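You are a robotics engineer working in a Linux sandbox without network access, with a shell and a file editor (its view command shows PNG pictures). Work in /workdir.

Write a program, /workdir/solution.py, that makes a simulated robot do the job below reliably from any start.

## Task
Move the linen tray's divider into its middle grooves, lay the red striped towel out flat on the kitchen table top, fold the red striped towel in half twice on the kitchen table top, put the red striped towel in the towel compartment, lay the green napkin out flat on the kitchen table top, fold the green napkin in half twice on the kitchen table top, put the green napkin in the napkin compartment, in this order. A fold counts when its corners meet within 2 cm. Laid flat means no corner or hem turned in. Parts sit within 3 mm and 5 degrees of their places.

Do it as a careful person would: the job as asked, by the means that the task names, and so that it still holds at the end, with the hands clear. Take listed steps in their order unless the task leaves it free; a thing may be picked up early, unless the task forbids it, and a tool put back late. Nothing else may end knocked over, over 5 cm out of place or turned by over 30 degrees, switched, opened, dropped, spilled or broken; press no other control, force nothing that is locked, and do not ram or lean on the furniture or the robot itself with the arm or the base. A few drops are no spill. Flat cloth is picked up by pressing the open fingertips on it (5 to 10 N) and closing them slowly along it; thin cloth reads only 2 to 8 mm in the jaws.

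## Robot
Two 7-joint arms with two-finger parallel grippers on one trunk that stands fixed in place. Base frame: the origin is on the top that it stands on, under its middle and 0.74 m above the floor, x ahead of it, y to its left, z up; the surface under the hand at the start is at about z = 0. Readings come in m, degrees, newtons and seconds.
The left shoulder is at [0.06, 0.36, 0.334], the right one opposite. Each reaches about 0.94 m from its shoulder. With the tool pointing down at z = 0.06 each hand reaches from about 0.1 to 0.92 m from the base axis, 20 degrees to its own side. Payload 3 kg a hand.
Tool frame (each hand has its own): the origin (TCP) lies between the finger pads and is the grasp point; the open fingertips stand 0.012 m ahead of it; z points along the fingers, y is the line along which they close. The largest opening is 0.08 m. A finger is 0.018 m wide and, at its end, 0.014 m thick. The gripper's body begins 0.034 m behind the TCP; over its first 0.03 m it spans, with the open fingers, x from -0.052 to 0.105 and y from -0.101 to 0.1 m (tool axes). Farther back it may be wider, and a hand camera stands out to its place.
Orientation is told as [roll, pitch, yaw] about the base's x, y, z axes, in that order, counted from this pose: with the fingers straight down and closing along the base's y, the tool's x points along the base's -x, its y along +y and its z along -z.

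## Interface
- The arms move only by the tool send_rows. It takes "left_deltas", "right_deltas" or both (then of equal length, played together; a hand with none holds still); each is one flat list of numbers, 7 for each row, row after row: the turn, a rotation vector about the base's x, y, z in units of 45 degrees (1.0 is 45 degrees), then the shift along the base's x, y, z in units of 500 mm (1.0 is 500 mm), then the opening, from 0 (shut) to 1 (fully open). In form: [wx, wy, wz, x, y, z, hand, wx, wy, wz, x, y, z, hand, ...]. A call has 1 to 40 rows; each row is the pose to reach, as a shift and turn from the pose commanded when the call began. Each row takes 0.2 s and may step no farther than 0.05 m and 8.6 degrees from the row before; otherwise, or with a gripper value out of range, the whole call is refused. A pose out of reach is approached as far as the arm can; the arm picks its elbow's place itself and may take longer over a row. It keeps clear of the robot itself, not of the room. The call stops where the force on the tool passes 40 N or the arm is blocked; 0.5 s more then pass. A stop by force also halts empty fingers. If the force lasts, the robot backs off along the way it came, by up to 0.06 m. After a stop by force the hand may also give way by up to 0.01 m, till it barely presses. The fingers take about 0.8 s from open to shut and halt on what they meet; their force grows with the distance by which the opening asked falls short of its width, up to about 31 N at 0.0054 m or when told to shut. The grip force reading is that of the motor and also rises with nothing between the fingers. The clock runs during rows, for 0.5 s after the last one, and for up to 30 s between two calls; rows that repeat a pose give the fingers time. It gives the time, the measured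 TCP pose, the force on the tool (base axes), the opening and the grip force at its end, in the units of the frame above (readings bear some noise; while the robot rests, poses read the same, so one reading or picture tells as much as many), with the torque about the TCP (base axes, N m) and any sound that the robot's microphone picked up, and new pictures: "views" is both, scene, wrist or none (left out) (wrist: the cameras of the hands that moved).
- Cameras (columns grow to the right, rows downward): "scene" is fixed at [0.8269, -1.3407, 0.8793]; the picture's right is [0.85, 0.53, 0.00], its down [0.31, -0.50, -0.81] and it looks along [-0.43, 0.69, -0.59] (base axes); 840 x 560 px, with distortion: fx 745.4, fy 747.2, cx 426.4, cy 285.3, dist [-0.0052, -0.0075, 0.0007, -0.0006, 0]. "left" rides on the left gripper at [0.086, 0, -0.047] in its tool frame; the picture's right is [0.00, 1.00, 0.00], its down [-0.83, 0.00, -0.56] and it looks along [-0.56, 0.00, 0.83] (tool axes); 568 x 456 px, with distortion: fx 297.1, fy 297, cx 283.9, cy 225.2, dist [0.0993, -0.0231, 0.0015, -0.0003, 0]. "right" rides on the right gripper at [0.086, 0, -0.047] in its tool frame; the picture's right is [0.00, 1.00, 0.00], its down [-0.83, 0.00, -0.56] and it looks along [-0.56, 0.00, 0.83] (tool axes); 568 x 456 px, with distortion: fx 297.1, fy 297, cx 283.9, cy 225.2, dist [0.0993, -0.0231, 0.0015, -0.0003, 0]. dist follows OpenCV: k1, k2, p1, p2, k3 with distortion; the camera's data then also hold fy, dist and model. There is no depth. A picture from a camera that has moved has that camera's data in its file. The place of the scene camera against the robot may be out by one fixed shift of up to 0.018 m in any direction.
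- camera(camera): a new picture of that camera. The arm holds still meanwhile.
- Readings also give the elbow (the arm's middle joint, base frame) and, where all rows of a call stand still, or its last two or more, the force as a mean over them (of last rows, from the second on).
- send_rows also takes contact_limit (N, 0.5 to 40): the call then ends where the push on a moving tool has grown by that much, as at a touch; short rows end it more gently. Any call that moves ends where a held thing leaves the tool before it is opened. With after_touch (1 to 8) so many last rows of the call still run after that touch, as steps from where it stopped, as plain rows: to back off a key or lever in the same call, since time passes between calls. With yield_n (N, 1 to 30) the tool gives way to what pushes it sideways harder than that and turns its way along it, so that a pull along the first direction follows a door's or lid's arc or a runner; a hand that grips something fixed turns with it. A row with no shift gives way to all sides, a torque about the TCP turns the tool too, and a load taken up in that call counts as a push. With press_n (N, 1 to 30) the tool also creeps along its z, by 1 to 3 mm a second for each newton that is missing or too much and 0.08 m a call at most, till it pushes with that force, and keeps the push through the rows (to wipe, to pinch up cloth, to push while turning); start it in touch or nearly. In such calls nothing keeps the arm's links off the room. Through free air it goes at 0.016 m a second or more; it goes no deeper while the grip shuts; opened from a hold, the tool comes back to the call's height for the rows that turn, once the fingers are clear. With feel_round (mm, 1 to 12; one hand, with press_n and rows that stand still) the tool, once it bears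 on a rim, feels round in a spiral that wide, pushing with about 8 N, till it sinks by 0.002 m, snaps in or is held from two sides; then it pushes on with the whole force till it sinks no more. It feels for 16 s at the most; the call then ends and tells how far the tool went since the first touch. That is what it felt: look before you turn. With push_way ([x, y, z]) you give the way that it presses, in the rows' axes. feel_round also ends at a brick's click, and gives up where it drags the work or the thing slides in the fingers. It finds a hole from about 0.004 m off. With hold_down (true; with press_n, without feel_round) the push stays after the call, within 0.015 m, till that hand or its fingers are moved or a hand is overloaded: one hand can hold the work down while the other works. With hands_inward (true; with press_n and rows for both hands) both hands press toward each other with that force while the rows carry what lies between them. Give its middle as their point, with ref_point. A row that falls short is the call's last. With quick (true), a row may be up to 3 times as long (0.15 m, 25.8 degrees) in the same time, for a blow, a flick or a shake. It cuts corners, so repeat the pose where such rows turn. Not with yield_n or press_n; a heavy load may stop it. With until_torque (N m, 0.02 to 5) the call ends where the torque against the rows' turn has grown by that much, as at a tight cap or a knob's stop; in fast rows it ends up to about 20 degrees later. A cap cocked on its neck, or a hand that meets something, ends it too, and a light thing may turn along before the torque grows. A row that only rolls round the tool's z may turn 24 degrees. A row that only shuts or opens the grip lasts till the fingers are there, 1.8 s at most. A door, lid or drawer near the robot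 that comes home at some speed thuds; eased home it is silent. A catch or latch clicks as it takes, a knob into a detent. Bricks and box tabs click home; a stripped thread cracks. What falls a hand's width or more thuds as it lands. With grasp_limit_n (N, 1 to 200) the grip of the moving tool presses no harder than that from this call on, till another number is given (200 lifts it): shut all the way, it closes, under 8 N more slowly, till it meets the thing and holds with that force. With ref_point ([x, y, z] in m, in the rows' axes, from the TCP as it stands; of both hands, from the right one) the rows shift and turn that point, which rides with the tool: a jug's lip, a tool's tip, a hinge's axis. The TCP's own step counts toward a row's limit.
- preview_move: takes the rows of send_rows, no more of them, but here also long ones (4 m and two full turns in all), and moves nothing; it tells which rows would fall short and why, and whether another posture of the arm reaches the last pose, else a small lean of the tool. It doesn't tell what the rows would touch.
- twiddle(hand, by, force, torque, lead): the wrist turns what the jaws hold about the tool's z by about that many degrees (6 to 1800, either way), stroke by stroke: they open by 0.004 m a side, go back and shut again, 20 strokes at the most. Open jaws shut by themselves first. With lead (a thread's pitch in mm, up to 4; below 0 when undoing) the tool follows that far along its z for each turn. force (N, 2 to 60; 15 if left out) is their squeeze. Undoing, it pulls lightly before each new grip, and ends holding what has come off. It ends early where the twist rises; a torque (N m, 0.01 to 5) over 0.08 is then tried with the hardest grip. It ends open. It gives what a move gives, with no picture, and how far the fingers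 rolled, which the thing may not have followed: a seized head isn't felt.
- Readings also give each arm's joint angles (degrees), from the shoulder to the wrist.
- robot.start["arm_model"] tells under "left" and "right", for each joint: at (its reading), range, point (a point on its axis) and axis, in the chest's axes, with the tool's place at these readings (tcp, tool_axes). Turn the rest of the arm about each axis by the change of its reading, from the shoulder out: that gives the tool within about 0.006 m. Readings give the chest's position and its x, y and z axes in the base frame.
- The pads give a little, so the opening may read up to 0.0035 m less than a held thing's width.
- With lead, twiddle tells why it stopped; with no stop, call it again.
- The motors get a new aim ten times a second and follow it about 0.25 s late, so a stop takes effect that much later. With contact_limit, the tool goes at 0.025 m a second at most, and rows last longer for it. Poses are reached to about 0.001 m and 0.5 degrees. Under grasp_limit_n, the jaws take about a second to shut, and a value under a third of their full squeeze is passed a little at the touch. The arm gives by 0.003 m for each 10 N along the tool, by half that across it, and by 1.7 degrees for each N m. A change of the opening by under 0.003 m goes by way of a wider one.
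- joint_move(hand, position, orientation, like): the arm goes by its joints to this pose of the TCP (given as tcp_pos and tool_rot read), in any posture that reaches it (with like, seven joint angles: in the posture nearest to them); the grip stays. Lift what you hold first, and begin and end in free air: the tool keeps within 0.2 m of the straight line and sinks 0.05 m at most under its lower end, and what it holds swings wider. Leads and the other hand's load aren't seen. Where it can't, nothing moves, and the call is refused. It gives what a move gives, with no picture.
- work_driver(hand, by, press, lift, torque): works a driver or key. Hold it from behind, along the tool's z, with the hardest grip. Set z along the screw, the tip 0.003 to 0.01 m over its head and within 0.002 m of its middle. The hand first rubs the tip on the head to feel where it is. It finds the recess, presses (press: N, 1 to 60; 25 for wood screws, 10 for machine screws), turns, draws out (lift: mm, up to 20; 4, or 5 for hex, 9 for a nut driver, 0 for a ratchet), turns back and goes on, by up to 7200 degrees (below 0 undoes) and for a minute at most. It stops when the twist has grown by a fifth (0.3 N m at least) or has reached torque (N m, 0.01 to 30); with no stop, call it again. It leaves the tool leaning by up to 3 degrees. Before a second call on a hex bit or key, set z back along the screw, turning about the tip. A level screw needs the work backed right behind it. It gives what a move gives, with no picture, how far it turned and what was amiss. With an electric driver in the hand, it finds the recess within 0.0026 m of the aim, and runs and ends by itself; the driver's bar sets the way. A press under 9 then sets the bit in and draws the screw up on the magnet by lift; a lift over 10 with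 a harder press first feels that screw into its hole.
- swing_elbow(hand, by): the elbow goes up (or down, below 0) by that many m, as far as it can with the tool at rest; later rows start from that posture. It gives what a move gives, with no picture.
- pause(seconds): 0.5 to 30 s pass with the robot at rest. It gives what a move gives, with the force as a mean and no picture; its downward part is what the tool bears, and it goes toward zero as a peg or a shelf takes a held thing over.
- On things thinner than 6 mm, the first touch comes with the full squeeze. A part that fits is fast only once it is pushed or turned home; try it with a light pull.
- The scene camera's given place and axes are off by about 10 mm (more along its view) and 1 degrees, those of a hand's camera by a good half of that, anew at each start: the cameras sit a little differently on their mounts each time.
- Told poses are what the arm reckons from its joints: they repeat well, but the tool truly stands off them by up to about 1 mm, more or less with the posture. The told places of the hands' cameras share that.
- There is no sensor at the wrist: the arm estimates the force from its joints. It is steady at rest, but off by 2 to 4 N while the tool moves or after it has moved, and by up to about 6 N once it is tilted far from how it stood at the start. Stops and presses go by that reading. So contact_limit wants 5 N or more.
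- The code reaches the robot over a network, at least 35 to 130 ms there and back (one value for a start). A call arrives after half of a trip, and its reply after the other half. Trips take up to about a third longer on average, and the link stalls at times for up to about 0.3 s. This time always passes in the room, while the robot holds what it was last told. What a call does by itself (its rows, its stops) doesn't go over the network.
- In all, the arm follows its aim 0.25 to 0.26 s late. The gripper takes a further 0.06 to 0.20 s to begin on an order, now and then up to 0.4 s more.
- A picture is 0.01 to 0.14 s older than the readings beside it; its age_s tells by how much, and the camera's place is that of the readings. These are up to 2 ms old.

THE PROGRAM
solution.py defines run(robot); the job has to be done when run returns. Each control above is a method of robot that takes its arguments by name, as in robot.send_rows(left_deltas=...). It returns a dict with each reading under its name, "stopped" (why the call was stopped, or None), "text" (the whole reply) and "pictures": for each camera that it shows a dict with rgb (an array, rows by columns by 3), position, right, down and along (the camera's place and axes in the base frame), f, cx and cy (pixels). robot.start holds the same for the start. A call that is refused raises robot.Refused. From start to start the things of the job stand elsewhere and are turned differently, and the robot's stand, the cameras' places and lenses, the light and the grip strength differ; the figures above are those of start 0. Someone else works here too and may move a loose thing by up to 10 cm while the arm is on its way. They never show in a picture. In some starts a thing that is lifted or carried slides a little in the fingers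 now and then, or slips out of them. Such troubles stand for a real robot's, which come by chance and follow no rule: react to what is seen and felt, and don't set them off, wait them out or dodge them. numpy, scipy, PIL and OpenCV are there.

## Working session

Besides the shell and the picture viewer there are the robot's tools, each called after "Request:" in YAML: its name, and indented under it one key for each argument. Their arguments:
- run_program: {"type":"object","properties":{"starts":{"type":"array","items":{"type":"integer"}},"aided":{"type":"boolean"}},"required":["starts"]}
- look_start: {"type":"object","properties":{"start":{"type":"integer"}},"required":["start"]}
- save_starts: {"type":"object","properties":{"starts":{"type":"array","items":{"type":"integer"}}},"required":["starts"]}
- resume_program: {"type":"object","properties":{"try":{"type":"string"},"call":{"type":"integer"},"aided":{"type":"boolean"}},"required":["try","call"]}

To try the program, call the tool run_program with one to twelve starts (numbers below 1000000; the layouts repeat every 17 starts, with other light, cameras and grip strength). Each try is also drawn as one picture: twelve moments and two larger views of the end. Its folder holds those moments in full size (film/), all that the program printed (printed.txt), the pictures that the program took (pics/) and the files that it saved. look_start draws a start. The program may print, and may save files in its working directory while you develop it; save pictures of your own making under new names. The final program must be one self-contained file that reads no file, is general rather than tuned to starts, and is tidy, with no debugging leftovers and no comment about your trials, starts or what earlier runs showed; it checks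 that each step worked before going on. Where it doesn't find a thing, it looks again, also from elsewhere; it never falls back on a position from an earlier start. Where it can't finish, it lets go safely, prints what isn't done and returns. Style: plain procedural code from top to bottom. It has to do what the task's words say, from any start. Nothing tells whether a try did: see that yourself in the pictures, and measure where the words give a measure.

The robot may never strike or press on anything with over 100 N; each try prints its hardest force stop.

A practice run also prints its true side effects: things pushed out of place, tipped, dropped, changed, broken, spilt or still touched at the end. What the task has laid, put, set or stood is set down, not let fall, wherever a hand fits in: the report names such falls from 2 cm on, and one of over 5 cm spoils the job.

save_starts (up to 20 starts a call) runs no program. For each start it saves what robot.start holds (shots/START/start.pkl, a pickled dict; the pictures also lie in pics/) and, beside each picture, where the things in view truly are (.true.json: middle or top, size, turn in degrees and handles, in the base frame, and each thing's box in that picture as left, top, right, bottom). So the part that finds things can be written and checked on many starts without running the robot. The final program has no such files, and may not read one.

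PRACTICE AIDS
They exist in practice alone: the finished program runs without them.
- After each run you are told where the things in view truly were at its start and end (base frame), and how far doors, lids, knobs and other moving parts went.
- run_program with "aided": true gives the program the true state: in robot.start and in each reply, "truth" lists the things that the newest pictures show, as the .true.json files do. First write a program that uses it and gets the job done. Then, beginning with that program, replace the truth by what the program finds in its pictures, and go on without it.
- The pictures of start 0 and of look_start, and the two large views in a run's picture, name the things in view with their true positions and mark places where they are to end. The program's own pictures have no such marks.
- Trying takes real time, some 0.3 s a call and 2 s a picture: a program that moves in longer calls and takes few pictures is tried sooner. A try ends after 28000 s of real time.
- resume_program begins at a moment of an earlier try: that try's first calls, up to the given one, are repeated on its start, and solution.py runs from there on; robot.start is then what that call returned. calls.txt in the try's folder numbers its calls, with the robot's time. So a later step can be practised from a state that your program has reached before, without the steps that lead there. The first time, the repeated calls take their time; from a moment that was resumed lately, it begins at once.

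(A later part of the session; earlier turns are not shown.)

```bash
cd /workdir; cat src/f_fold.py; cat src/z_dev.py
```

```text
# ---------------------------------------------------------------- folding and putting away

CREASE_INSET = 0.015


def folds_shown(shape, cloth):
    """0 for a cloth that lies flat and square to the table, 1 or 2 for one neatly folded so often, else None."""
    fit, (length, depth) = rectangle_of(shape), SIZE[cloth]
    log('RECT', fit['quad'], fit['missing'], fit['stray'], fit['length'], fit['depth'], shape['area'], truth(cloth))
    if shape['cut'] or fit['missing'].max() > 0.014 or fit['stray'] > 0.016 or not over_table(fit['quad'], -0.004).all():
        return None
    sizes = [(length, depth), (length / 2, depth), (length / 2, depth / 2)]
    misfits = np.array(sizes) - [fit['length'], fit['depth']]
    return next((folds for folds, misfit in enumerate(misfits) if misfit.min() > -0.015 and misfit.max() < 0.014 + 0.007 * folds), None)


def abreast(middle, direction, span, z, tilt, extra=(0, 0)):
    """Waypoints for both hands on either side of a middle, leaning toward each other by tilt and together by extra."""
    ways = {}
    for hand, yaw in (('right', direction), ('left', direction - 180)):
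        ways[hand] = way(at(middle - span / 2 * toward(yaw), z), yaw, None, leaning(yaw, tilt) + extra)
    return ways


def tilt_for(span):
    """Hands that work close together lean toward each other, so that their wrists keep apart."""
    return float(np.clip((0.2 - span) / 0.07, 0, 1)) * D['tilt']


def spots_abreast(right, left, opening, extra=(0, 0)):
    """The pinches at both ends of a line, closing across it; None if they are out of reach."""
    span = gap(right, left) - 2 * CREASE_INSET
    ways = abreast((right + left) / 2, wrap(heading(left - right)), span, PINCH_Z, tilt_for(span), extra)
    ways = {hand: (*w[:3], opening) for hand, w in ways.items()}
    return ways if all(can_press(hand, *w[:3]) and over_table(w[0], 0.01) for hand, w in ways.items()) else None


def crease_spots(shape, folds):
    """The pinches at both ends of the next crease: the first one runs along x, the second along y."""
    quad = np.roll(rectangle_of(shape)['quad'], 1 - folds, 0)
    return spots_abreast((quad[0] + quad[1]) / 2, (quad[2] + quad[3]) / 2, PINCH)


def pinch_both_layers(hand, spot):
    """Pinch the open edge of a folded cloth, harder and wider until the jaws hold both layers."""
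    for k in range(5):
        opening, force, rows = D['two'][(D['first'] + k) % len(D['two'])]
        spot = (*spot[:3], opening)
        play({hand: [here(hand, opening)]})
        press_shut({hand: spot}, force, rows)
        picture(hand, 'two'); log('TWO', opening, force, rows, jaws(hand), truth(D['cloth'])[0])
        if jaws(hand) > 0.0032:
            return
        p, yaw, lean, _ = here(hand)
        play({hand: [(at(p, 0.0135) + at(0.001 * share * toward(yaw), 0), yaw, lean, share * opening) for share in (0.25, 0.5, 0.75, 1, 1)]})
        go(hand, above(spot, 0.022), step=0.015)
    raise Trouble('the fingers do not get both layers')


def part_hands():
    """After working abreast, the left hand leaves first, up and to its own side."""
    go('left', way(tcp('left') + [0.01, 0.08, 0.1], lean=S['aim']['left'][1]))


def lay_along(end, direction, length):
    """The places and heights by which a cloth hanging so far down is laid out behind the hands."""
    return [(end - back * toward(direction), z) for back, z in ((length + 0.035, length + 0.04), (length - 0.005, length), (0.035, 0.05))]


def fold(cloth, shape, folds):
    """Lift the cloth by both ends of its middle line, so that its halves fall together, and lay it down again."""
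    spots = crease_spots(shape, folds)
    approach(cloth, shape, spots)
    if folds:
        pinch_both_layers('right', spots.pop('right'))
    press_shut(spots)
    if not all(holding(hand) for hand in HANDS):
        raise Trouble('a pinch missed')
    right, left = tcp('right')[:2], tcp('left')[:2]
    middle, span, half = (right + left) / 2, gap(right, left), SIZE[cloth][folds] / 2
    direction, ahead, tilt, front = 90 * folds, 90 - 90 * folds, tilt_for(span), S['table']['front']
    clear = S['tray']['middle'][1] + TRAY_WIDTH / 2 + 0.105
    end = np.array([front - 0.042, clear + CREASE_INSET + span / 2] if folds else [front - 0.012 - CREASE_INSET - span / 2, clear + half])
    path = [abreast(middle, wrap(heading(left - right)), span, z, tilt) for z in (0.05, half + 0.04)]
    path += [abreast(p, direction, span, z, tilt, leaning(180, 60 * folds * z)) for p, z in lay_along(end, ahead, half)]
    path += [abreast(end, direction, span, 0.02 + 0.004 * folds, tilt)]
    for ways in path:
        p, yaw, lean, _ = ways['right']
        duck = 0 if folds else D['duck'] * np.clip((p[2] - 0.05) / 0.1, 0, 1)
        ways['right'] = way(p, yaw, None, lean + leaning(90, duck))
    S['last seen'][cloth] = [bench()]
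    together(*path[:3], step=0.022, ease=2)
    rest(0.5)
    picture('left', 'hung'); log('FOLD hung', st('left'), st('right'), truth(cloth)[0])
    if not all(holding(hand) for hand in HANDS):
        raise Trouble(f'the {cloth} slipped out')
    together(*path[3:], step=0.022)
    log('FOLD laid', st('left'), st('right'))
    let_go(HANDS)
    part_hands()


def carry_spots(shape):
    """The pinches at both ends of the second crease, the far fingers beside the cloth and a little lower."""
    quad = rectangle_of(shape)['quad']
    inward = across(unit(quad[2] - quad[1]))
    opening, tilt = D['plow']
    return spots_abreast(*(quad[[1, 2]] + (opening / 2 - 0.006) * inward), opening, leaning(heading(inward), tilt))


def put_away(cloth, shape):
    """Take the folded cloth by its crease and lay it into its compartment, from the divider outward."""
    if 'half' not in S: set_divider()
    find_tray()
    station(left=view_of('left', bench(), 0.3))
    spots, tray, half = carry_spots(shape), S['tray'], S['half'][cloth]
    approach(cloth, shape, spots)
    inward = across(unit(spots['left'][0] - spots['right'][0]))
    press_shut(spots, 8, 5, at(inward * (spots['left'][3] / 2 - 0.002), 0), leaning(heading(inward), 6))
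    picture('left', 'plow'); log('PLOW', jaws('left'), jaws('right'), truth(cloth)[0])
    if min(jaws(hand) for hand in HANDS) < 0.0025:
        raise Trouble('a pinch missed')
    right, left = tcp('right')[:2], tcp('left')[:2]
    middle, span, length = (right + left) / 2, gap(right, left), SIZE[cloth][1] / 2
    direction, tilt, high = heading(tray['along']) + 90, tilt_for(span), length + 0.11
    sideways = TRAY_WIDTH / 2 - TRAY_WALL - 0.012 - CREASE_INSET - span / 2 if half < 0 else 0.0
    end = in_tray(tray, half * 0.163, sideways, 0.0)[:2]
    path = lay_along(end, direction - 90 * half, length - 0.012)
    path = [(middle, 0.05), (middle + 0.06 * inward, high), (path[1][0], high)] + [(path[1][0] - half * 0.008 * tray['along'], length + 0.02)] \
        + [(p, z + 0.012) for p, z in path[1:]] + [(end, 0.032)]
    path = [abreast(p, direction, span, z, tilt) for p, z in path]
    for ways in path[2:] if half < 0 else []:
        p, yaw, lean, _ = ways['right']
        ways['right'] = way(p, yaw, None, lean + leaning(180, D['bias']))
    S['last seen'][cloth] = [tray['middle']]
    together(*path[:3], step=0.025, ease=3)
    rest(1.0)
    picture('left', 'carry'); log('CARRY', st('left'), st('right'), truth(cloth)[0])
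    if not all(holding(hand) for hand in HANDS):
        raise Trouble(f'the {cloth} slipped out')
    together(*path[3:], step=0.018)
    picture('left', 'put'); log('PUT', st('left'), st('right'), truth(cloth)[0])
    play({hand: [here(hand, 0.018)] * 2 for hand in HANDS})
    together({hand: way(tcp(hand) + 0.02 * UP, lean=S['aim'][hand][1]) for hand in HANDS}, path[4], step=0.025)
    part_hands()


def stowed(cloth):
    """Whether the cloth lies neatly folded in its compartment."""
    pic = find_tray()
    middle = in_tray(S['tray'], S['half'][cloth] * 0.103, 0.0, 0.0)
    shape = see_cloth(pic, cloth, box_round(middle, 0.15), TRAY_FLOOR + 0.005)
    log('STOWED', truth(cloth))
    return shape is not None and (folds_shown(shape, cloth) == 2 or D['lenient'])


def spread(cloth, shape, tries):
    """The next step toward laying the cloth flat; returns how often it has now been laid since it was a heap."""
    slides = slide_spots(shape, cloth) if not S['slid'] else None
    S['slid'] = bool(slides)
    if slides:
        slide_back(cloth, shape, slides)
        return tries
    hem = open_hem(shape, cloth) if tries < 5 and shape['area'] > 0.6 * np.prod(SIZE[cloth]) else None
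    if not hem:
        unfurl(cloth, shape)
        return 0
    if not pinch(cloth, shape, **hem[0]):
        raise Trouble('a pinch missed')
    (lay_outward if hem[1] else draw_in)(cloth)
    return tries + 1


def do_cloth(cloth):
    """Look at the cloth and do its next step, until it lies in its compartment. A spoilt step is done afresh."""
    S.update({'tried': [], 'held far hem': False, 'slid': False})
    folded = laid = 0
    for attempt in range(40):
        if S['now']['clock'] > D['until']: return
        try:
            shape = find(cloth)
            folds = folds_shown(shape, cloth)
            log('STATE', folds, folded, laid, truth(cloth)[1])
            folds = dev_lenient(shape, cloth, folds, folded, laid)
            if folds == folded == 2 and carry_spots(shape):
                put_away(cloth, shape)
                if stowed(cloth):
                    return
            elif folds in (0, 1) and folds <= folded and crease_spots(shape, folds):
                folded, laid = folds + 1, 0
                fold(cloth, shape, folds)
            else:
                folded = 0
                laid = spread(cloth, shape, laid)
        except Trouble as trouble:
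            log('TROUBLE', trouble, st('left'), st('right'))
            laid += 1
            recover(cloth)
    raise Trouble(f'the {cloth} is not folded and put away')


def recover(cloth):
    for attempt in range(3):
        try:
            return set_down(cloth)
        except Trouble as trouble:
            log('TROUBLE in set_down', trouble, st('left'), st('right'))
    grip(HANDS, PINCH)


def run(robot):
    S.update({'robot': robot, 'now': {k: v for k, v in robot.start.items() if k != 'pictures'}, 'aim': {}, 'wood': {},
              'mount': {hand: np.zeros(6) for hand in HANDS}, 'last seen': {'towel': [], 'napkin': []}})
    for hand in HANDS:
        read_aim(hand, 0, WIDE)
    dev_start(robot)
    try:
        survey()
        find_tray()
        if D['dry']: return dev_dry()
        do_cloth(D['cloth'])
        D['cloth'] = 'towel' if D['cloth'] == 'napkin' else 'napkin'
        do_cloth(D['cloth'])
    except Exception:
        log(traceback.format_exc())


import time, pickle, traceback
D = {'t0': time.time(), 'n': 0, 'calls': 0, 'truth': None, 'lane': 0}
def log(*a):
    def plain(x):
        if isinstance(x, (np.ndarray, float, np.floating)): return np.round(x, 4).tolist()
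        if isinstance(x, (list, tuple)): return [plain(y) for y in x]
        if isinstance(x, dict): return {k: plain(y) for k, y in x.items()}
        return x
    t = ' '.join(str(plain(x)) for x in a)
    if D.get('quiet'): return
    with open('log.txt', 'a') as f: f.write(f"[{time.time()-D['t0']:.0f}s {S['now']['clock']:.1f} c{D['calls']}] {t}\n")
def st(h):
    L = S['now']
    return f"{h[0].upper()} {np.round(L[h+'_tcp_pos'],3).tolist()} {[int(x) for x in L[h+'_tool_rot']]} F{[int(x) for x in L[h+'_contact_force']]} w{L[h+'_gripper_width']} g{L[h+'_grasp_force']:.0f} q{[int(x) for x in L[h+'_joint angles']]}"
def dev_call(reply):
    D['calls'] += 1
    if S['now']['clock'] > D['until'] + 45: raise SystemError('dev clock cap')
    if reply.get('truth'): D['truth'] = reply['truth']
def dev_save(pic, tag):
    D['n'] += 1
    png = cv2.imencode('.png', pic['rgb'][:, :, ::-1])[1]
    keep = {k: v for k, v in S.items() if k not in ('robot', 'now')}
    pickle.dump({'pic': {**pic, 'rgb': None}, 'png': png, 'truth': D['truth'], 'S': keep, 'calls': D['calls'],
                 'now': {k: v for k, v in S['now'].items() if k not in ('arm_model', 'truth')}}, open(f"s{D['n']:03d}_{pic['hand']}_{tag}.pkl", 'wb'))
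def truth(cloth):
    for t in D['truth'] or []:
        if cloth in t['name'] and 'own_corners' in t: return np.array(t['own_corners']), t['lies_open']
    return np.zeros((4, 3)), None
LAYOUTS = [0.3734, 0.3442, 0.3581, 0.4321, 0.4224, 0.4454, 0.4293, 0.3984, 0.3761, 0.4456, 0.3932, 0.3126, 0.3457, 0.4309, 0.3882, 0.3931, 0.3596]
LAYOUTZ = [0.3248, 0.306, 0.3199, 0.3388, 0.314, 0.3119, 0.3562, 0.2675, 0.283, 0.3378, 0.2905, 0.3486, 0.3541, 0.3414, 0.2712, 0.261, 0.2641]
D.update(opening=0.05, overlap=-0.003, cloth='towel', duck=25, tilt=5, bias=12, plow=(0.04, 5), first=0, lenient=True, until=640,
         both=True, sym=False, drop=0.019, beyond=0.018, slide=6, dry=False,
         two=[(0.05, 8, 6), (0.08, 10, 8), (0.06, 20, 6), (0.08, 20, 8), (0.065, 12, 7)])
def layout(robot):
    p = robot.start['right_tcp_pos']
    return int(np.argmin(np.hypot(np.array(LAYOUTS) - p[0], np.array(LAYOUTZ) - p[2])))
def dev_lenient(shape, cloth, folds, folded, laid):
    if folds is not None or not D['lenient']: return folds
    fit, (L, W) = rectangle_of(shape), SIZE[cloth]
    size = [(L, W), (L / 2, W), (L / 2, W / 2)][folded]
    near = np.abs(np.array(size) - [fit['length'], fit['depth']]).max() < 0.04 and fit['missing'].max() < 0.04 and over_table(fit['quad'], -0.01).all()
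    if near and (folded or laid >= 3 or (laid >= 1 and S['now']['clock'] > 420)):
        log('LENIENT', folded)
        return folded
def dev_start(robot):
    k = layout(robot); j = k // 2
    D.update(lane=k, cloth=['towel', 'napkin'][k % 2], first=j % 3, plow=[(0.04, 5), (0.05, 7)][j in (2, 3, 4)],
             both=j != 4, sym=j % 2 == 1, drop=[0.019, 0.05, 0.07][j % 3], beyond=[0.018, 0.005][j in (1, 5)])
    log('lane', {x: D[x] for x in ('lane', 'cloth', 'drop', 'sym', 'beyond', 'first', 'plow', 'both')})
def dev_rect(x0, x1, y0, y1):
    q = np.array([(x0, y0), (x1, y0), (x1, y1), (x0, y1)])
    return {'outline': evenly(np.concatenate([a + np.linspace(0, 1, 200)[:, None] * (b - a) for a, b in zip(q, np.roll(q, -1, 0))]))}
def dev_dry():
    g = globals(); cloth = D['cloth']; L, W = SIZE[cloth]; y = middle_line(cloth); part = D['lane'] // 2
    g.update(holding=lambda h: S['aim'][h][2] == 0, still_there=lambda *a: True, squeeze_fully=lambda h: None, pull_taut=lambda a, b: L - 0.045,
             pinch_both_layers=lambda h, s: press_shut({h: s}), picture=(lambda f: lambda h, t='': f(h, t) if t in ('tray', 'div') else None)(picture))
    look = lambda: station(left=viewpoint(at(bench() + [0.085, -0.015], 0.46), 0, 0), right=BESIDE_BENCH)
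    look()
    if part in (0, 1):
        x, i = (0.58, -1) if part == 0 else (0.30, 1)
        spots = {'right': pinch_at('right', np.array([x, y - L / 2 + 0.02]), np.array([i, 0.]), 90), 'left': pinch_at('left', np.array([x, y + L / 2 - 0.02]), np.array([i, 0.]), -90)}
        log('SPOTS', spots)
        pinch(cloth, None, **spots); (draw_in if part else lay_outward)(cloth)
    if part == 2:
        sh = dev_rect(0.67 - W, 0.62, y - L / 2, y + L / 2); slide_back(cloth, sh, slide_spots(sh, cloth))
    if part == 3: fold(cloth, dev_rect(0.585 - W, 0.585, y - L / 2, y + L / 2), 0)
    if part == 4: fold(cloth, dev_rect(0.596 - W, 0.596, 0.146, 0.146 + L / 2), 1)
    if part == 5:
        S['half'] = {'towel': 1, 'napkin': -1}; g.update(jaws=lambda h: max(S['now'][h + '_gripper_width'], 0.003)); g.update(find_tray=lambda: None)
        if cloth == 'towel': put_away(cloth, dev_rect(0.59 - W / 2, 0.59, 0.146, 0.146 + L / 2))
        else: hang_up('left', cloth)
    look(); log('DONE')
```

```bash
cd /workdir; cat src/e_spread.py
```

```text
# ---------------------------------------------------------------- laying a cloth out

SIZE = {'towel': (0.425, 0.31), 'napkin': (0.32, 0.32)}
INSET = 0.02  # how far from an edge's end a hand takes it


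def hem_beside(shape, index, side, distance):
    """The outline's point at a distance from one of its points, the way into the cloth there, and how crooked it is."""
    line = shape['outline']
    steps = side * np.arange(int(distance / MM) - 25, int(distance / MM) + 16)
    middle, direction, scatter = line_through(line[(index + steps) % len(line)])
    stray = abs((line[index] - middle) @ across(direction))
    return line[(index + steps[25]) % len(line)], side * across(direction), scatter / 0.002 + stray / 0.012


def corner_grips(corners):
    """Ways to take a cloth by a corner, each as its flaw, the point of the edge and the way into the cloth."""
    return [(corner['flaw'], corner['at'], unit(corner['back'] + corner['ahead'])) for corner in corners]


def grips_beside(shape, corners):
    """Ways to take a cloth a little beside a corner."""
    beside = [(corner['flaw'], *hem_beside(shape, corner['index'], side, 0.055)) for corner in corners for side in (-1, 1)]
    return [(flaw + crooked - 1.5, edge, inward) for flaw, edge, inward, crooked in beside]


def outer_grips(shape, centre):
    """Ways to take a cloth anywhere on its outline, the farther from a centre the better."""
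    grips = []
    for index in range(0, len(shape['outline']), 15):
        edge, inward, crooked = hem_beside(shape, index, 1, 0.025)
        if not lookup(shape, shape['unseen'], edge):
            grips.append((gap(edge, centre), edge, inward))
    farthest = max([distance for distance, _, _ in grips], default=0)
    return [(6 + 50 * (farthest - distance), edge, inward) for distance, edge, inward in grips]


def best_grip(hands, grips):
    """The hand and the pinch for the best of the grips that is in reach and has not been tried in vain."""
    for flaw, edge, inward in sorted(grips, key=lambda g: g[0]):
        for hand in hands:
            spot = pinch_at(hand, edge, inward, heading(inward) - 90) if hand == 'left' else None
            spot = spot or pinch_at(hand, edge, inward)
            if spot and all(gap(spot[0], old) > 0.015 for old in S['tried']):
                log('edge spot', flaw, hand, spot[0], spot[1])
                return hand, spot
    return None, None


def pick_up(hand, cloth, shape, spot):
    """Pinch the cloth and raise it a little; returns whether it holds."""
    S['tried'].append(spot[0])
    if pinch(cloth, shape, **{hand: spot}):
        go(hand, way(tcp(hand) + 0.04 * UP), step=0.015)
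        squeeze_fully(hand)
    if not holding(hand):
        let_go([hand])
    return holding(hand)


def lookout(hand):
    """From where a hand watches the cloth hang from the other one."""
    return viewpoint(at(bench() + [0.02, -0.05 + 0.4 * SIDE[hand]], 0.42), -90 * SIDE[hand], 62)


def hang_up(hand, cloth):
    """Lift the cloth by one hand and bring it over the bench; returns how far down it hangs."""
    other, height = OTHER[hand], np.hypot(*SIZE[cloth]) + 0.08
    go(other, lookout(other))
    out = away_from_shoulder(hand, 0.42)
    path = [way(at(out, 0.25)), way(at(out, height))]
    if out[1] < -0.25 and hand == 'right':
        path = [way(at(out, 0.25)), way((0.40, -0.6, height - 0.03), 0), way((0.46, -0.25, height), 30)]
    S['last seen'][cloth] = [bench()]
    go(hand, *path, way(at(bench() + [0.02, -0.05], height), -60 * SIDE[hand]), ease=5)
    squeeze_fully(hand)
    rest(1.0)
    lowest = hanging_end(picture(other, 'rough'), cloth, tcp(hand))
    log('HANG', lowest and height - lowest, st(hand), truth(cloth)[0])
    if not holding(hand):
        raise Trouble(f'the {cloth} slipped out')
    return 0.2 if lowest is None else height - lowest


def take_far_end(hand, cloth, length, keep):
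    """Lower the hanging cloth onto the bench, drawing it toward the hand's own side; the other hand pinches its far end."""
    side, other = SIDE[hand], OTHER[hand]
    x, y = bench() + [0.02, -0.035 - (0.055 if keep else 0.095) * side]
    path = [(-0.03, length + 0.03), (0.07, length - 0.04)]
    path += [(0.34, max(length - 0.26, 0.13))] if keep else [(0.22, max(length - 0.17, 0.03)), (0.235, 0.025)]
    go(hand, *[way((x, y + side * ahead, z)) for ahead, z in path], step=0.03, ease=3)
    near_end = tcp(hand)[:2]
    if not keep:
        let_go([hand])
        go(hand, way(at(near_end, 0.15)), lookout(hand))
    S['tried'] = []
    for attempt in range(3):
        go(other, viewpoint((x - 0.02, y - side * 0.14, 0.32), 75 * side, 25))
        shape = see_cloth(picture(other, 'trail'), cloth, (x - 0.2, x + 0.2, *sorted([y - side * 0.2, y + side * 0.22])))
        if shape is None or keep != holding(hand):
            break
        far = np.min(side * shape['outline'][:, 1]) + 0.05
        corners = [c for c in shape['corners'] if side * c['at'][1] < far]
        grips = corner_grips(corners) + outer_grips(shape, near_end)
        if keep and other == 'right' and cloth == 'napkin':
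            grips += grips_beside(shape, corners)
        _, spot = best_grip([other], [g for g in grips if not keep or gap(g[1], near_end) > 0.22])
        if spot and pick_up(other, cloth, shape, spot):
            return
    raise Trouble(f'the far end of the {cloth} could not be taken')


def take_both_ends(hand, cloth):
    """Pass the cloth from hand to hand, each taking its lowest tip, until they hold it by opposite corners."""
    for turn in range(6):
        length = hang_up(hand, cloth)
        share = length / np.hypot(*SIZE[cloth])
        keep = share > (0.88 if cloth == 'towel' and not turn else 0.78) - 0.02 * turn
        if cloth == 'napkin' and hand == 'right' and share > 0.87 and not D['sym']:
            keep = False
        take_far_end(hand, cloth, length, keep)
        if keep:
            return
        hand = OTHER[hand]
    raise Trouble(f'the {cloth} does not hang freely')


def pair(right, direction, span, z):
    """Waypoints for both hands, the left one a span from the right, with their cameras on the outside."""
    return {'right': way(at(right, z), direction), 'left': way(at(right + span * toward(direction), z), direction - 180)}


def together(*pairs, **options):
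    move(**{hand: [p[hand] for p in pairs] for hand in HANDS}, **options)


def lay_diagonal(cloth):
    """Stretch the cloth between the hands and draw it in over the table's front edge; the right hand lets go."""
    front, diagonal = S['table']['front'], np.hypot(*SIZE[cloth])
    span = max(min(gap(tcp('left'), tcp('right')), 0.7 * diagonal) - 0.02, 0.24)
    together(pair(np.array([front - 0.13, 0.1]), 90, span, 0.30), ease=3)
    span = pull_taut(span, diagonal + 0.02) - 0.005
    direction = 70 if cloth == 'towel' else 62
    end = np.array([front - 0.36, S['table']['left'] - 0.38])
    together(*[pair(np.array([front + 0.05, end[1] - 0.05]), 90, span, z) for z in (0.30, 0.09)], ease=3)
    laid = pair(end, direction, span, 0.05)
    together(laid, step=0.028)
    move(right=[way(at(end, 0.02))], left=[way(laid['left'][0] - 0.02 * UP, lean=leaning(direction - 180, 12))])
    let_go(['right'])
    return end


def take_next_corner(cloth, dropped):
    """The right hand takes the corner that lies a long hem away from the one in the left hand."""
    length = SIZE[cloth][0]
    for attempt in range(3):
        go('right', way(at(tcp('right'), 0.15)), viewpoint(at(bench() - [0.13, 0.14], 0.42), 0, 22))
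        shape = see_cloth(picture('right', 'diag'), cloth, box_round(bench(), 0.3))
        if shape is None or not holding('left'):
            break
        diagonal = unit(tcp('left')[:2] - dropped)
        held, choices = tcp('left')[:2] + 0.02 * diagonal, []
        for corner in shape['corners']:
            to_held, misfit = unit(held - corner['at']), abs(gap(held, corner['at']) / length - 0.98)
            along, side = sorted([corner['back'], corner['ahead']], key=lambda edge: -edge @ to_held)
            inward = unit(side - (side @ along) * along)
            spot = pinch_at('right', corner['at'] + INSET * along, inward, heading(inward) + 90 * np.sign(across(inward) @ along))
            log('  corner', corner['at'], corner['flaw'], misfit, along @ to_held, (corner['at'] - held) @ across(diagonal), bool(spot))
            if spot and misfit < 0.25 and abs((corner['at'] - held) @ across(diagonal)) > 0.1 and gap(spot[0][:2], tcp('left')[:2]) > 0.2:
                choices.append((corner['flaw'] + 15 * misfit + 5 * (1 - along @ to_held), spot))
        flaw, spot = min(choices, key=lambda choice: choice[0], default=(np.inf, None))
        log('NEXT', flaw, truth(cloth))
        if flaw > 6:
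            break
        if pinch(cloth, shape, right=spot):
            return
        let_go(['right'])
    raise Trouble(f'no second corner of the {cloth} could be taken')


def straight_edges(shape, least):
    """The straight stretches of the outline that are at least so long, counterclockwise, each as its two ends."""
    line = shape['outline']
    ends = cv2.approxPolyDP((line / MM).astype(np.float32), 11, True)[:, 0] * MM
    ends = np.sort([np.argmin(np.linalg.norm(line - p, axis=1)) for p in ends])
    edges = []
    for k, first in enumerate(ends):
        for skip in (1, 2):
            points = np.roll(line, -first, 0)[:(ends[(k + skip) % len(ends)] - first) % len(line) + 1]
            if gap(points[0], points[-1]) > least and line_through(points)[2] < 0.007:
                edges.append(points)
    return edges


def open_hem(shape, cloth):
    """The pinches near both ends of the best long hem that lies open to view and in reach, and whether it is the far one."""
    stripes = stripe_directions(shape) if cloth == 'towel' else None
    hems = []
    for points in straight_edges(shape, 0.7 * SIZE[cloth][0]):
        _, along, scatter = line_through(points)
        far, share = along[1] > 0, gap(points[0], points[-1]) / SIZE[cloth][0]
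        flaw, spots = scatter / 0.004 + 8 * abs(share - 1) + 3 * (far == S['held far hem']), {}
        if cloth == 'towel':
            flaw += 6 * np.mean(np.abs(wrap(lookup(shape, stripes, points + 0.035 * across(along)) - heading(along), 180)) > 25)
        for hand, run in zip(('right', 'left') if far else ('left', 'right'), (points, points[::-1])):
            corner = min([c['flaw'] for c in shape['corners'] if gap(c['at'], run[0]) < 0.015] + [2.0])
            edge = run[np.argmax(np.linalg.norm(run - run[0], axis=1) > (INSET if corner < 1.5 else 1.5 * INSET))]
            spots[hand] = pinch_at(hand, edge, across(along), heading(along) - 180 * (far == (hand == 'left')))
            flaw += corner
        log('  hem', points[[0, -1]], far, share, flaw, [bool(s) for s in spots.values()])
        if abs(along[1]) > 0.42 and share < 1.1 and all(spots.values()):
            hems.append((flaw, spots, far))
    flaw, spots, far = min(hems, key=lambda hem: hem[0], default=(np.inf, None, None))
    log('HEM', flaw, far, spots and [s[0] for s in spots.values()])
    return (spots, far) if flaw < 8 else None


def middle_line(cloth):
    """The y of the middle of a cloth that is laid out on the bench."""
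    return S['table']['left'] - max(SIZE[cloth][0] / 2 + 0.025, 0.21)


def hold_up(cloth):
    """Lift the cloth by both ends of a hem and pull that taut; returns the hands' waypoints for any x and z."""
    length, depth = SIZE[cloth]
    span = min(gap(tcp('left')[:2], tcp('right')[:2]), length - 2 * INSET) - 0.015
    S['last seen'][cloth] = [bench()]
    move(step=0.02, **{hand: [way(at(tcp(hand) + 0.008 * unit(tcp(OTHER[hand]) - tcp(hand)), 0.07))] for hand in HANDS})
    for hand in HANDS:
        squeeze_fully(hand)
    together(pair(np.array([S['table']['front'] - 0.16, middle_line(cloth) - span / 2]), 90, span, depth + 0.05), ease=3)
    span = pull_taut(span, length + 0.01)
    return lambda x, z: pair(np.array([x, middle_line(cloth) - span / 2]), 90, span, z)


def draw_in(cloth):
    """Lay the cloth that both hands hold by a hem by drawing it in over the table's front edge."""
    front, depth, hands_at = S['table']['front'], SIZE[cloth][1], hold_up(cloth)
    near = front + 0.012 - depth + 0.6 * (D['drop'] - 0.019)
    together(hands_at(front + 0.05, depth + 0.03), hands_at(front + 0.05, 0.08), ease=3)
    picture('right', 'hung'); log('hung', truth(cloth))
    together(hands_at(front - 0.06, 0.06), hands_at(near + 0.03, max(0.045, D['drop'])), hands_at(near, D['drop']), step=0.025)
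    let_go(HANDS)
    S['held far hem'] = False


def lay_outward(cloth):
    """Lay the cloth held by its far hem away from the robot, letting go past the table's edge, where the pinch falls open."""
    front, depth, hands_at = S['table']['front'], SIZE[cloth][1], hold_up(cloth)
    end = front + D['beyond']
    together(hands_at(end - depth - 0.005, depth + 0.015), ease=4)
    rest(0.5)
    picture('right', 'out'); log('OUT', st('left'), truth(cloth))
    together(hands_at(end - depth + 0.06, depth - 0.03), hands_at(end - 0.02, 0.04), hands_at(end, 0.02), step=0.022)
    picture('right', 'edge'); log('edge', st('left'), st('right'), truth(cloth))
    let_go(HANDS)
    S['held far hem'] = True


def slide_spots(shape, cloth):
    """For an open cloth that hangs over the table's front edge: where each hand presses on it and how far it slides."""
    fit, (length, depth), front = rectangle_of(shape), SIZE[cloth], S['table']['front']
    right, _, _, left = quad = fit['quad']
    if over_table(quad, 0.001).all() or abs(gap(right, left) - length) > 0.035 or fit['missing'][[0, 3]].max() > 0.025:
        return None
    along, inset, slides = unit(left - right), np.array([0.028, gap(right, left) / 2 - 0.06]), {}
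    middle = (left + right) / 2
    goal = np.array([front - 0.012 - depth, np.clip(middle_line(cloth), middle[1] - 0.02, middle[1] + 0.02)])
    for hand, yaw, opening, lean in (('right', 90, 0.02, np.zeros(2)), ('left', 0, 0.05, leaning(180, 20))):
        p = middle - inset[0] * across(along) + SIDE[hand] * inset[1] * along
        q = goal + inset * [1, SIDE[hand]]
        lean = lean if hand == 'left' else least_lean(hand, at(min(p, q, key=lambda r: r[1]), PINCH_Z), yaw)
        slides[hand] = way(at(p, PINCH_Z), yaw, opening, lean), at(q - p, 0)
    return slides if all(shift[0] < 0.005 for _, shift in slides.values()) and abs(along[0]) < 0.3 else None


def slide_back(cloth, shape, slides):
    """Press the fingertips on the cloth behind its near hem and slide it fully onto the table."""
    spots = {hand: spot for hand, (spot, _) in slides.items()}
    approach(cloth, shape, spots)
    touch_down(spots)
    goals = {hand: tcp(hand) + shift for hand, (_, shift) in slides.items()}
    for _ in range(4):
        rows = int(max(gap(tcp(hand)[:2], goals[hand][:2]) for hand in HANDS) / 0.01) + 2
        shares = np.r_[0, 0, np.linspace(0, 1, rows), 1]
        sliding = {hand: [(tcp(hand) + share * at(goals[hand] - tcp(hand), 0), *here(hand)[1:]) for share in shares] for hand in HANDS}
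        if not play(sliding, press_n=D['slide'], push_way=[0, 0, -1]):
            break
    log('SLID', [s for _, s in slides.values()], st('left'), st('right'))
    lift_off(HANDS, 0.04)


def fetch(cloth, shape):
    """Bring a cloth that offers no edge to the right hand onto the bench, by a pinch anywhere on it."""
    depth = cv2.distanceTransform(shape['mask'].astype(np.uint8), cv2.DIST_L2, 5)[::12, ::12] * MM
    points = grid(shape['box'], PINCH_Z)[::12, ::12]
    for p in points[depth > 0.01][np.argsort(-depth[depth > 0.01])]:
        tray = S['tray']
        along, sideways = (p[:2] - tray['middle']) @ tray['along'], (p[:2] - tray['middle']) @ across(tray['along'])
        if over_tray(p, 0.045):
            p = p + (TRAY_FLOOR + 0.01) * UP
            if not (0.062 < abs(along) < 0.18 and abs(sideways) < 0.08):
                continue
        for hand in HANDS:
            for yaw in heading(tray['along']) + np.array([0, 180, 90, -90]):
                yaw = easy_yaw(hand, p, yaw)
                if over_table(p, 0.03) and can_press(hand, p, yaw, (0, 0)) and all(gap(p, old) > 0.02 for old in S['tried']):
                    S['tried'].append(p)
                    log('FETCH', hand, p, yaw)
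                    station(**{hand: way(at(p, 0.25), yaw, PINCH)})
                    if pinch(cloth, shape, **{hand: way(p, yaw, PINCH, (0, 0))}):
                        go(hand, way(tcp(hand) + 0.04 * UP), step=0.015)
                    set_down(cloth)
                    return
    S['tried'] = []


def unfurl(cloth, shape):
    """Take a heap up, find two neighbouring corners of it and lay it out by them."""
    hand, spot = best_grip(['right', 'left'] if shape['middle'][1] > -0.1 else ['right'],
                           corner_grips(shape['corners']) + outer_grips(shape, shape['middle']))
    if spot is None:
        return fetch(cloth, shape)
    if shape['middle'][1] > -0.25:
        station(**{OTHER[hand]: lookout(OTHER[hand]), hand: way(at(bench() + [0, 0.1 if hand == 'left' else -0.35], 0.26), spot[1], spot[3])})
    if pick_up(hand, cloth, shape, spot):
        take_both_ends(hand, cloth)
        S['tried'] = []
        take_next_corner(cloth, lay_diagonal(cloth))
        draw_in(cloth)


def set_down(cloth):
    """Bring whatever the hands still hold down on the bench and open them."""
    holders = sorted((hand for hand in HANDS if holding(hand)), key=lambda hand: tcp(hand)[2])
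    low = all(tcp(hand)[2] < 0.03 and over_table(tcp(hand), 0.01) and not over_tray(tcp(hand)) for hand in holders)
    carrier = None if low else holders[-1]
    idle = [hand for hand in HANDS if hand != carrier and S['aim'][hand][2] < 0.02]
    if idle:
        let_go(idle, 0.03)
    if not carrier and gap(tcp('left'), tcp('right')) < 0.25:
        part_hands()
    if carrier:
        rise([OTHER[carrier]], 0.2)
        go(OTHER[carrier], PARKED[OTHER[carrier]])
        S['last seen'][cloth] = [bench()]
        go(carrier, way(at(tcp(carrier), 0.25)), way(at(tcp(carrier), 0.55)), way(at(bench() + [0.02, 0.04], 0.55), -60 * SIDE[carrier]),
           way(at(bench() + [0.02, 0.04], 0.4)), way(at(bench() + [0, -0.12], 0.025)), ease=3)
        let_go([carrier])
```

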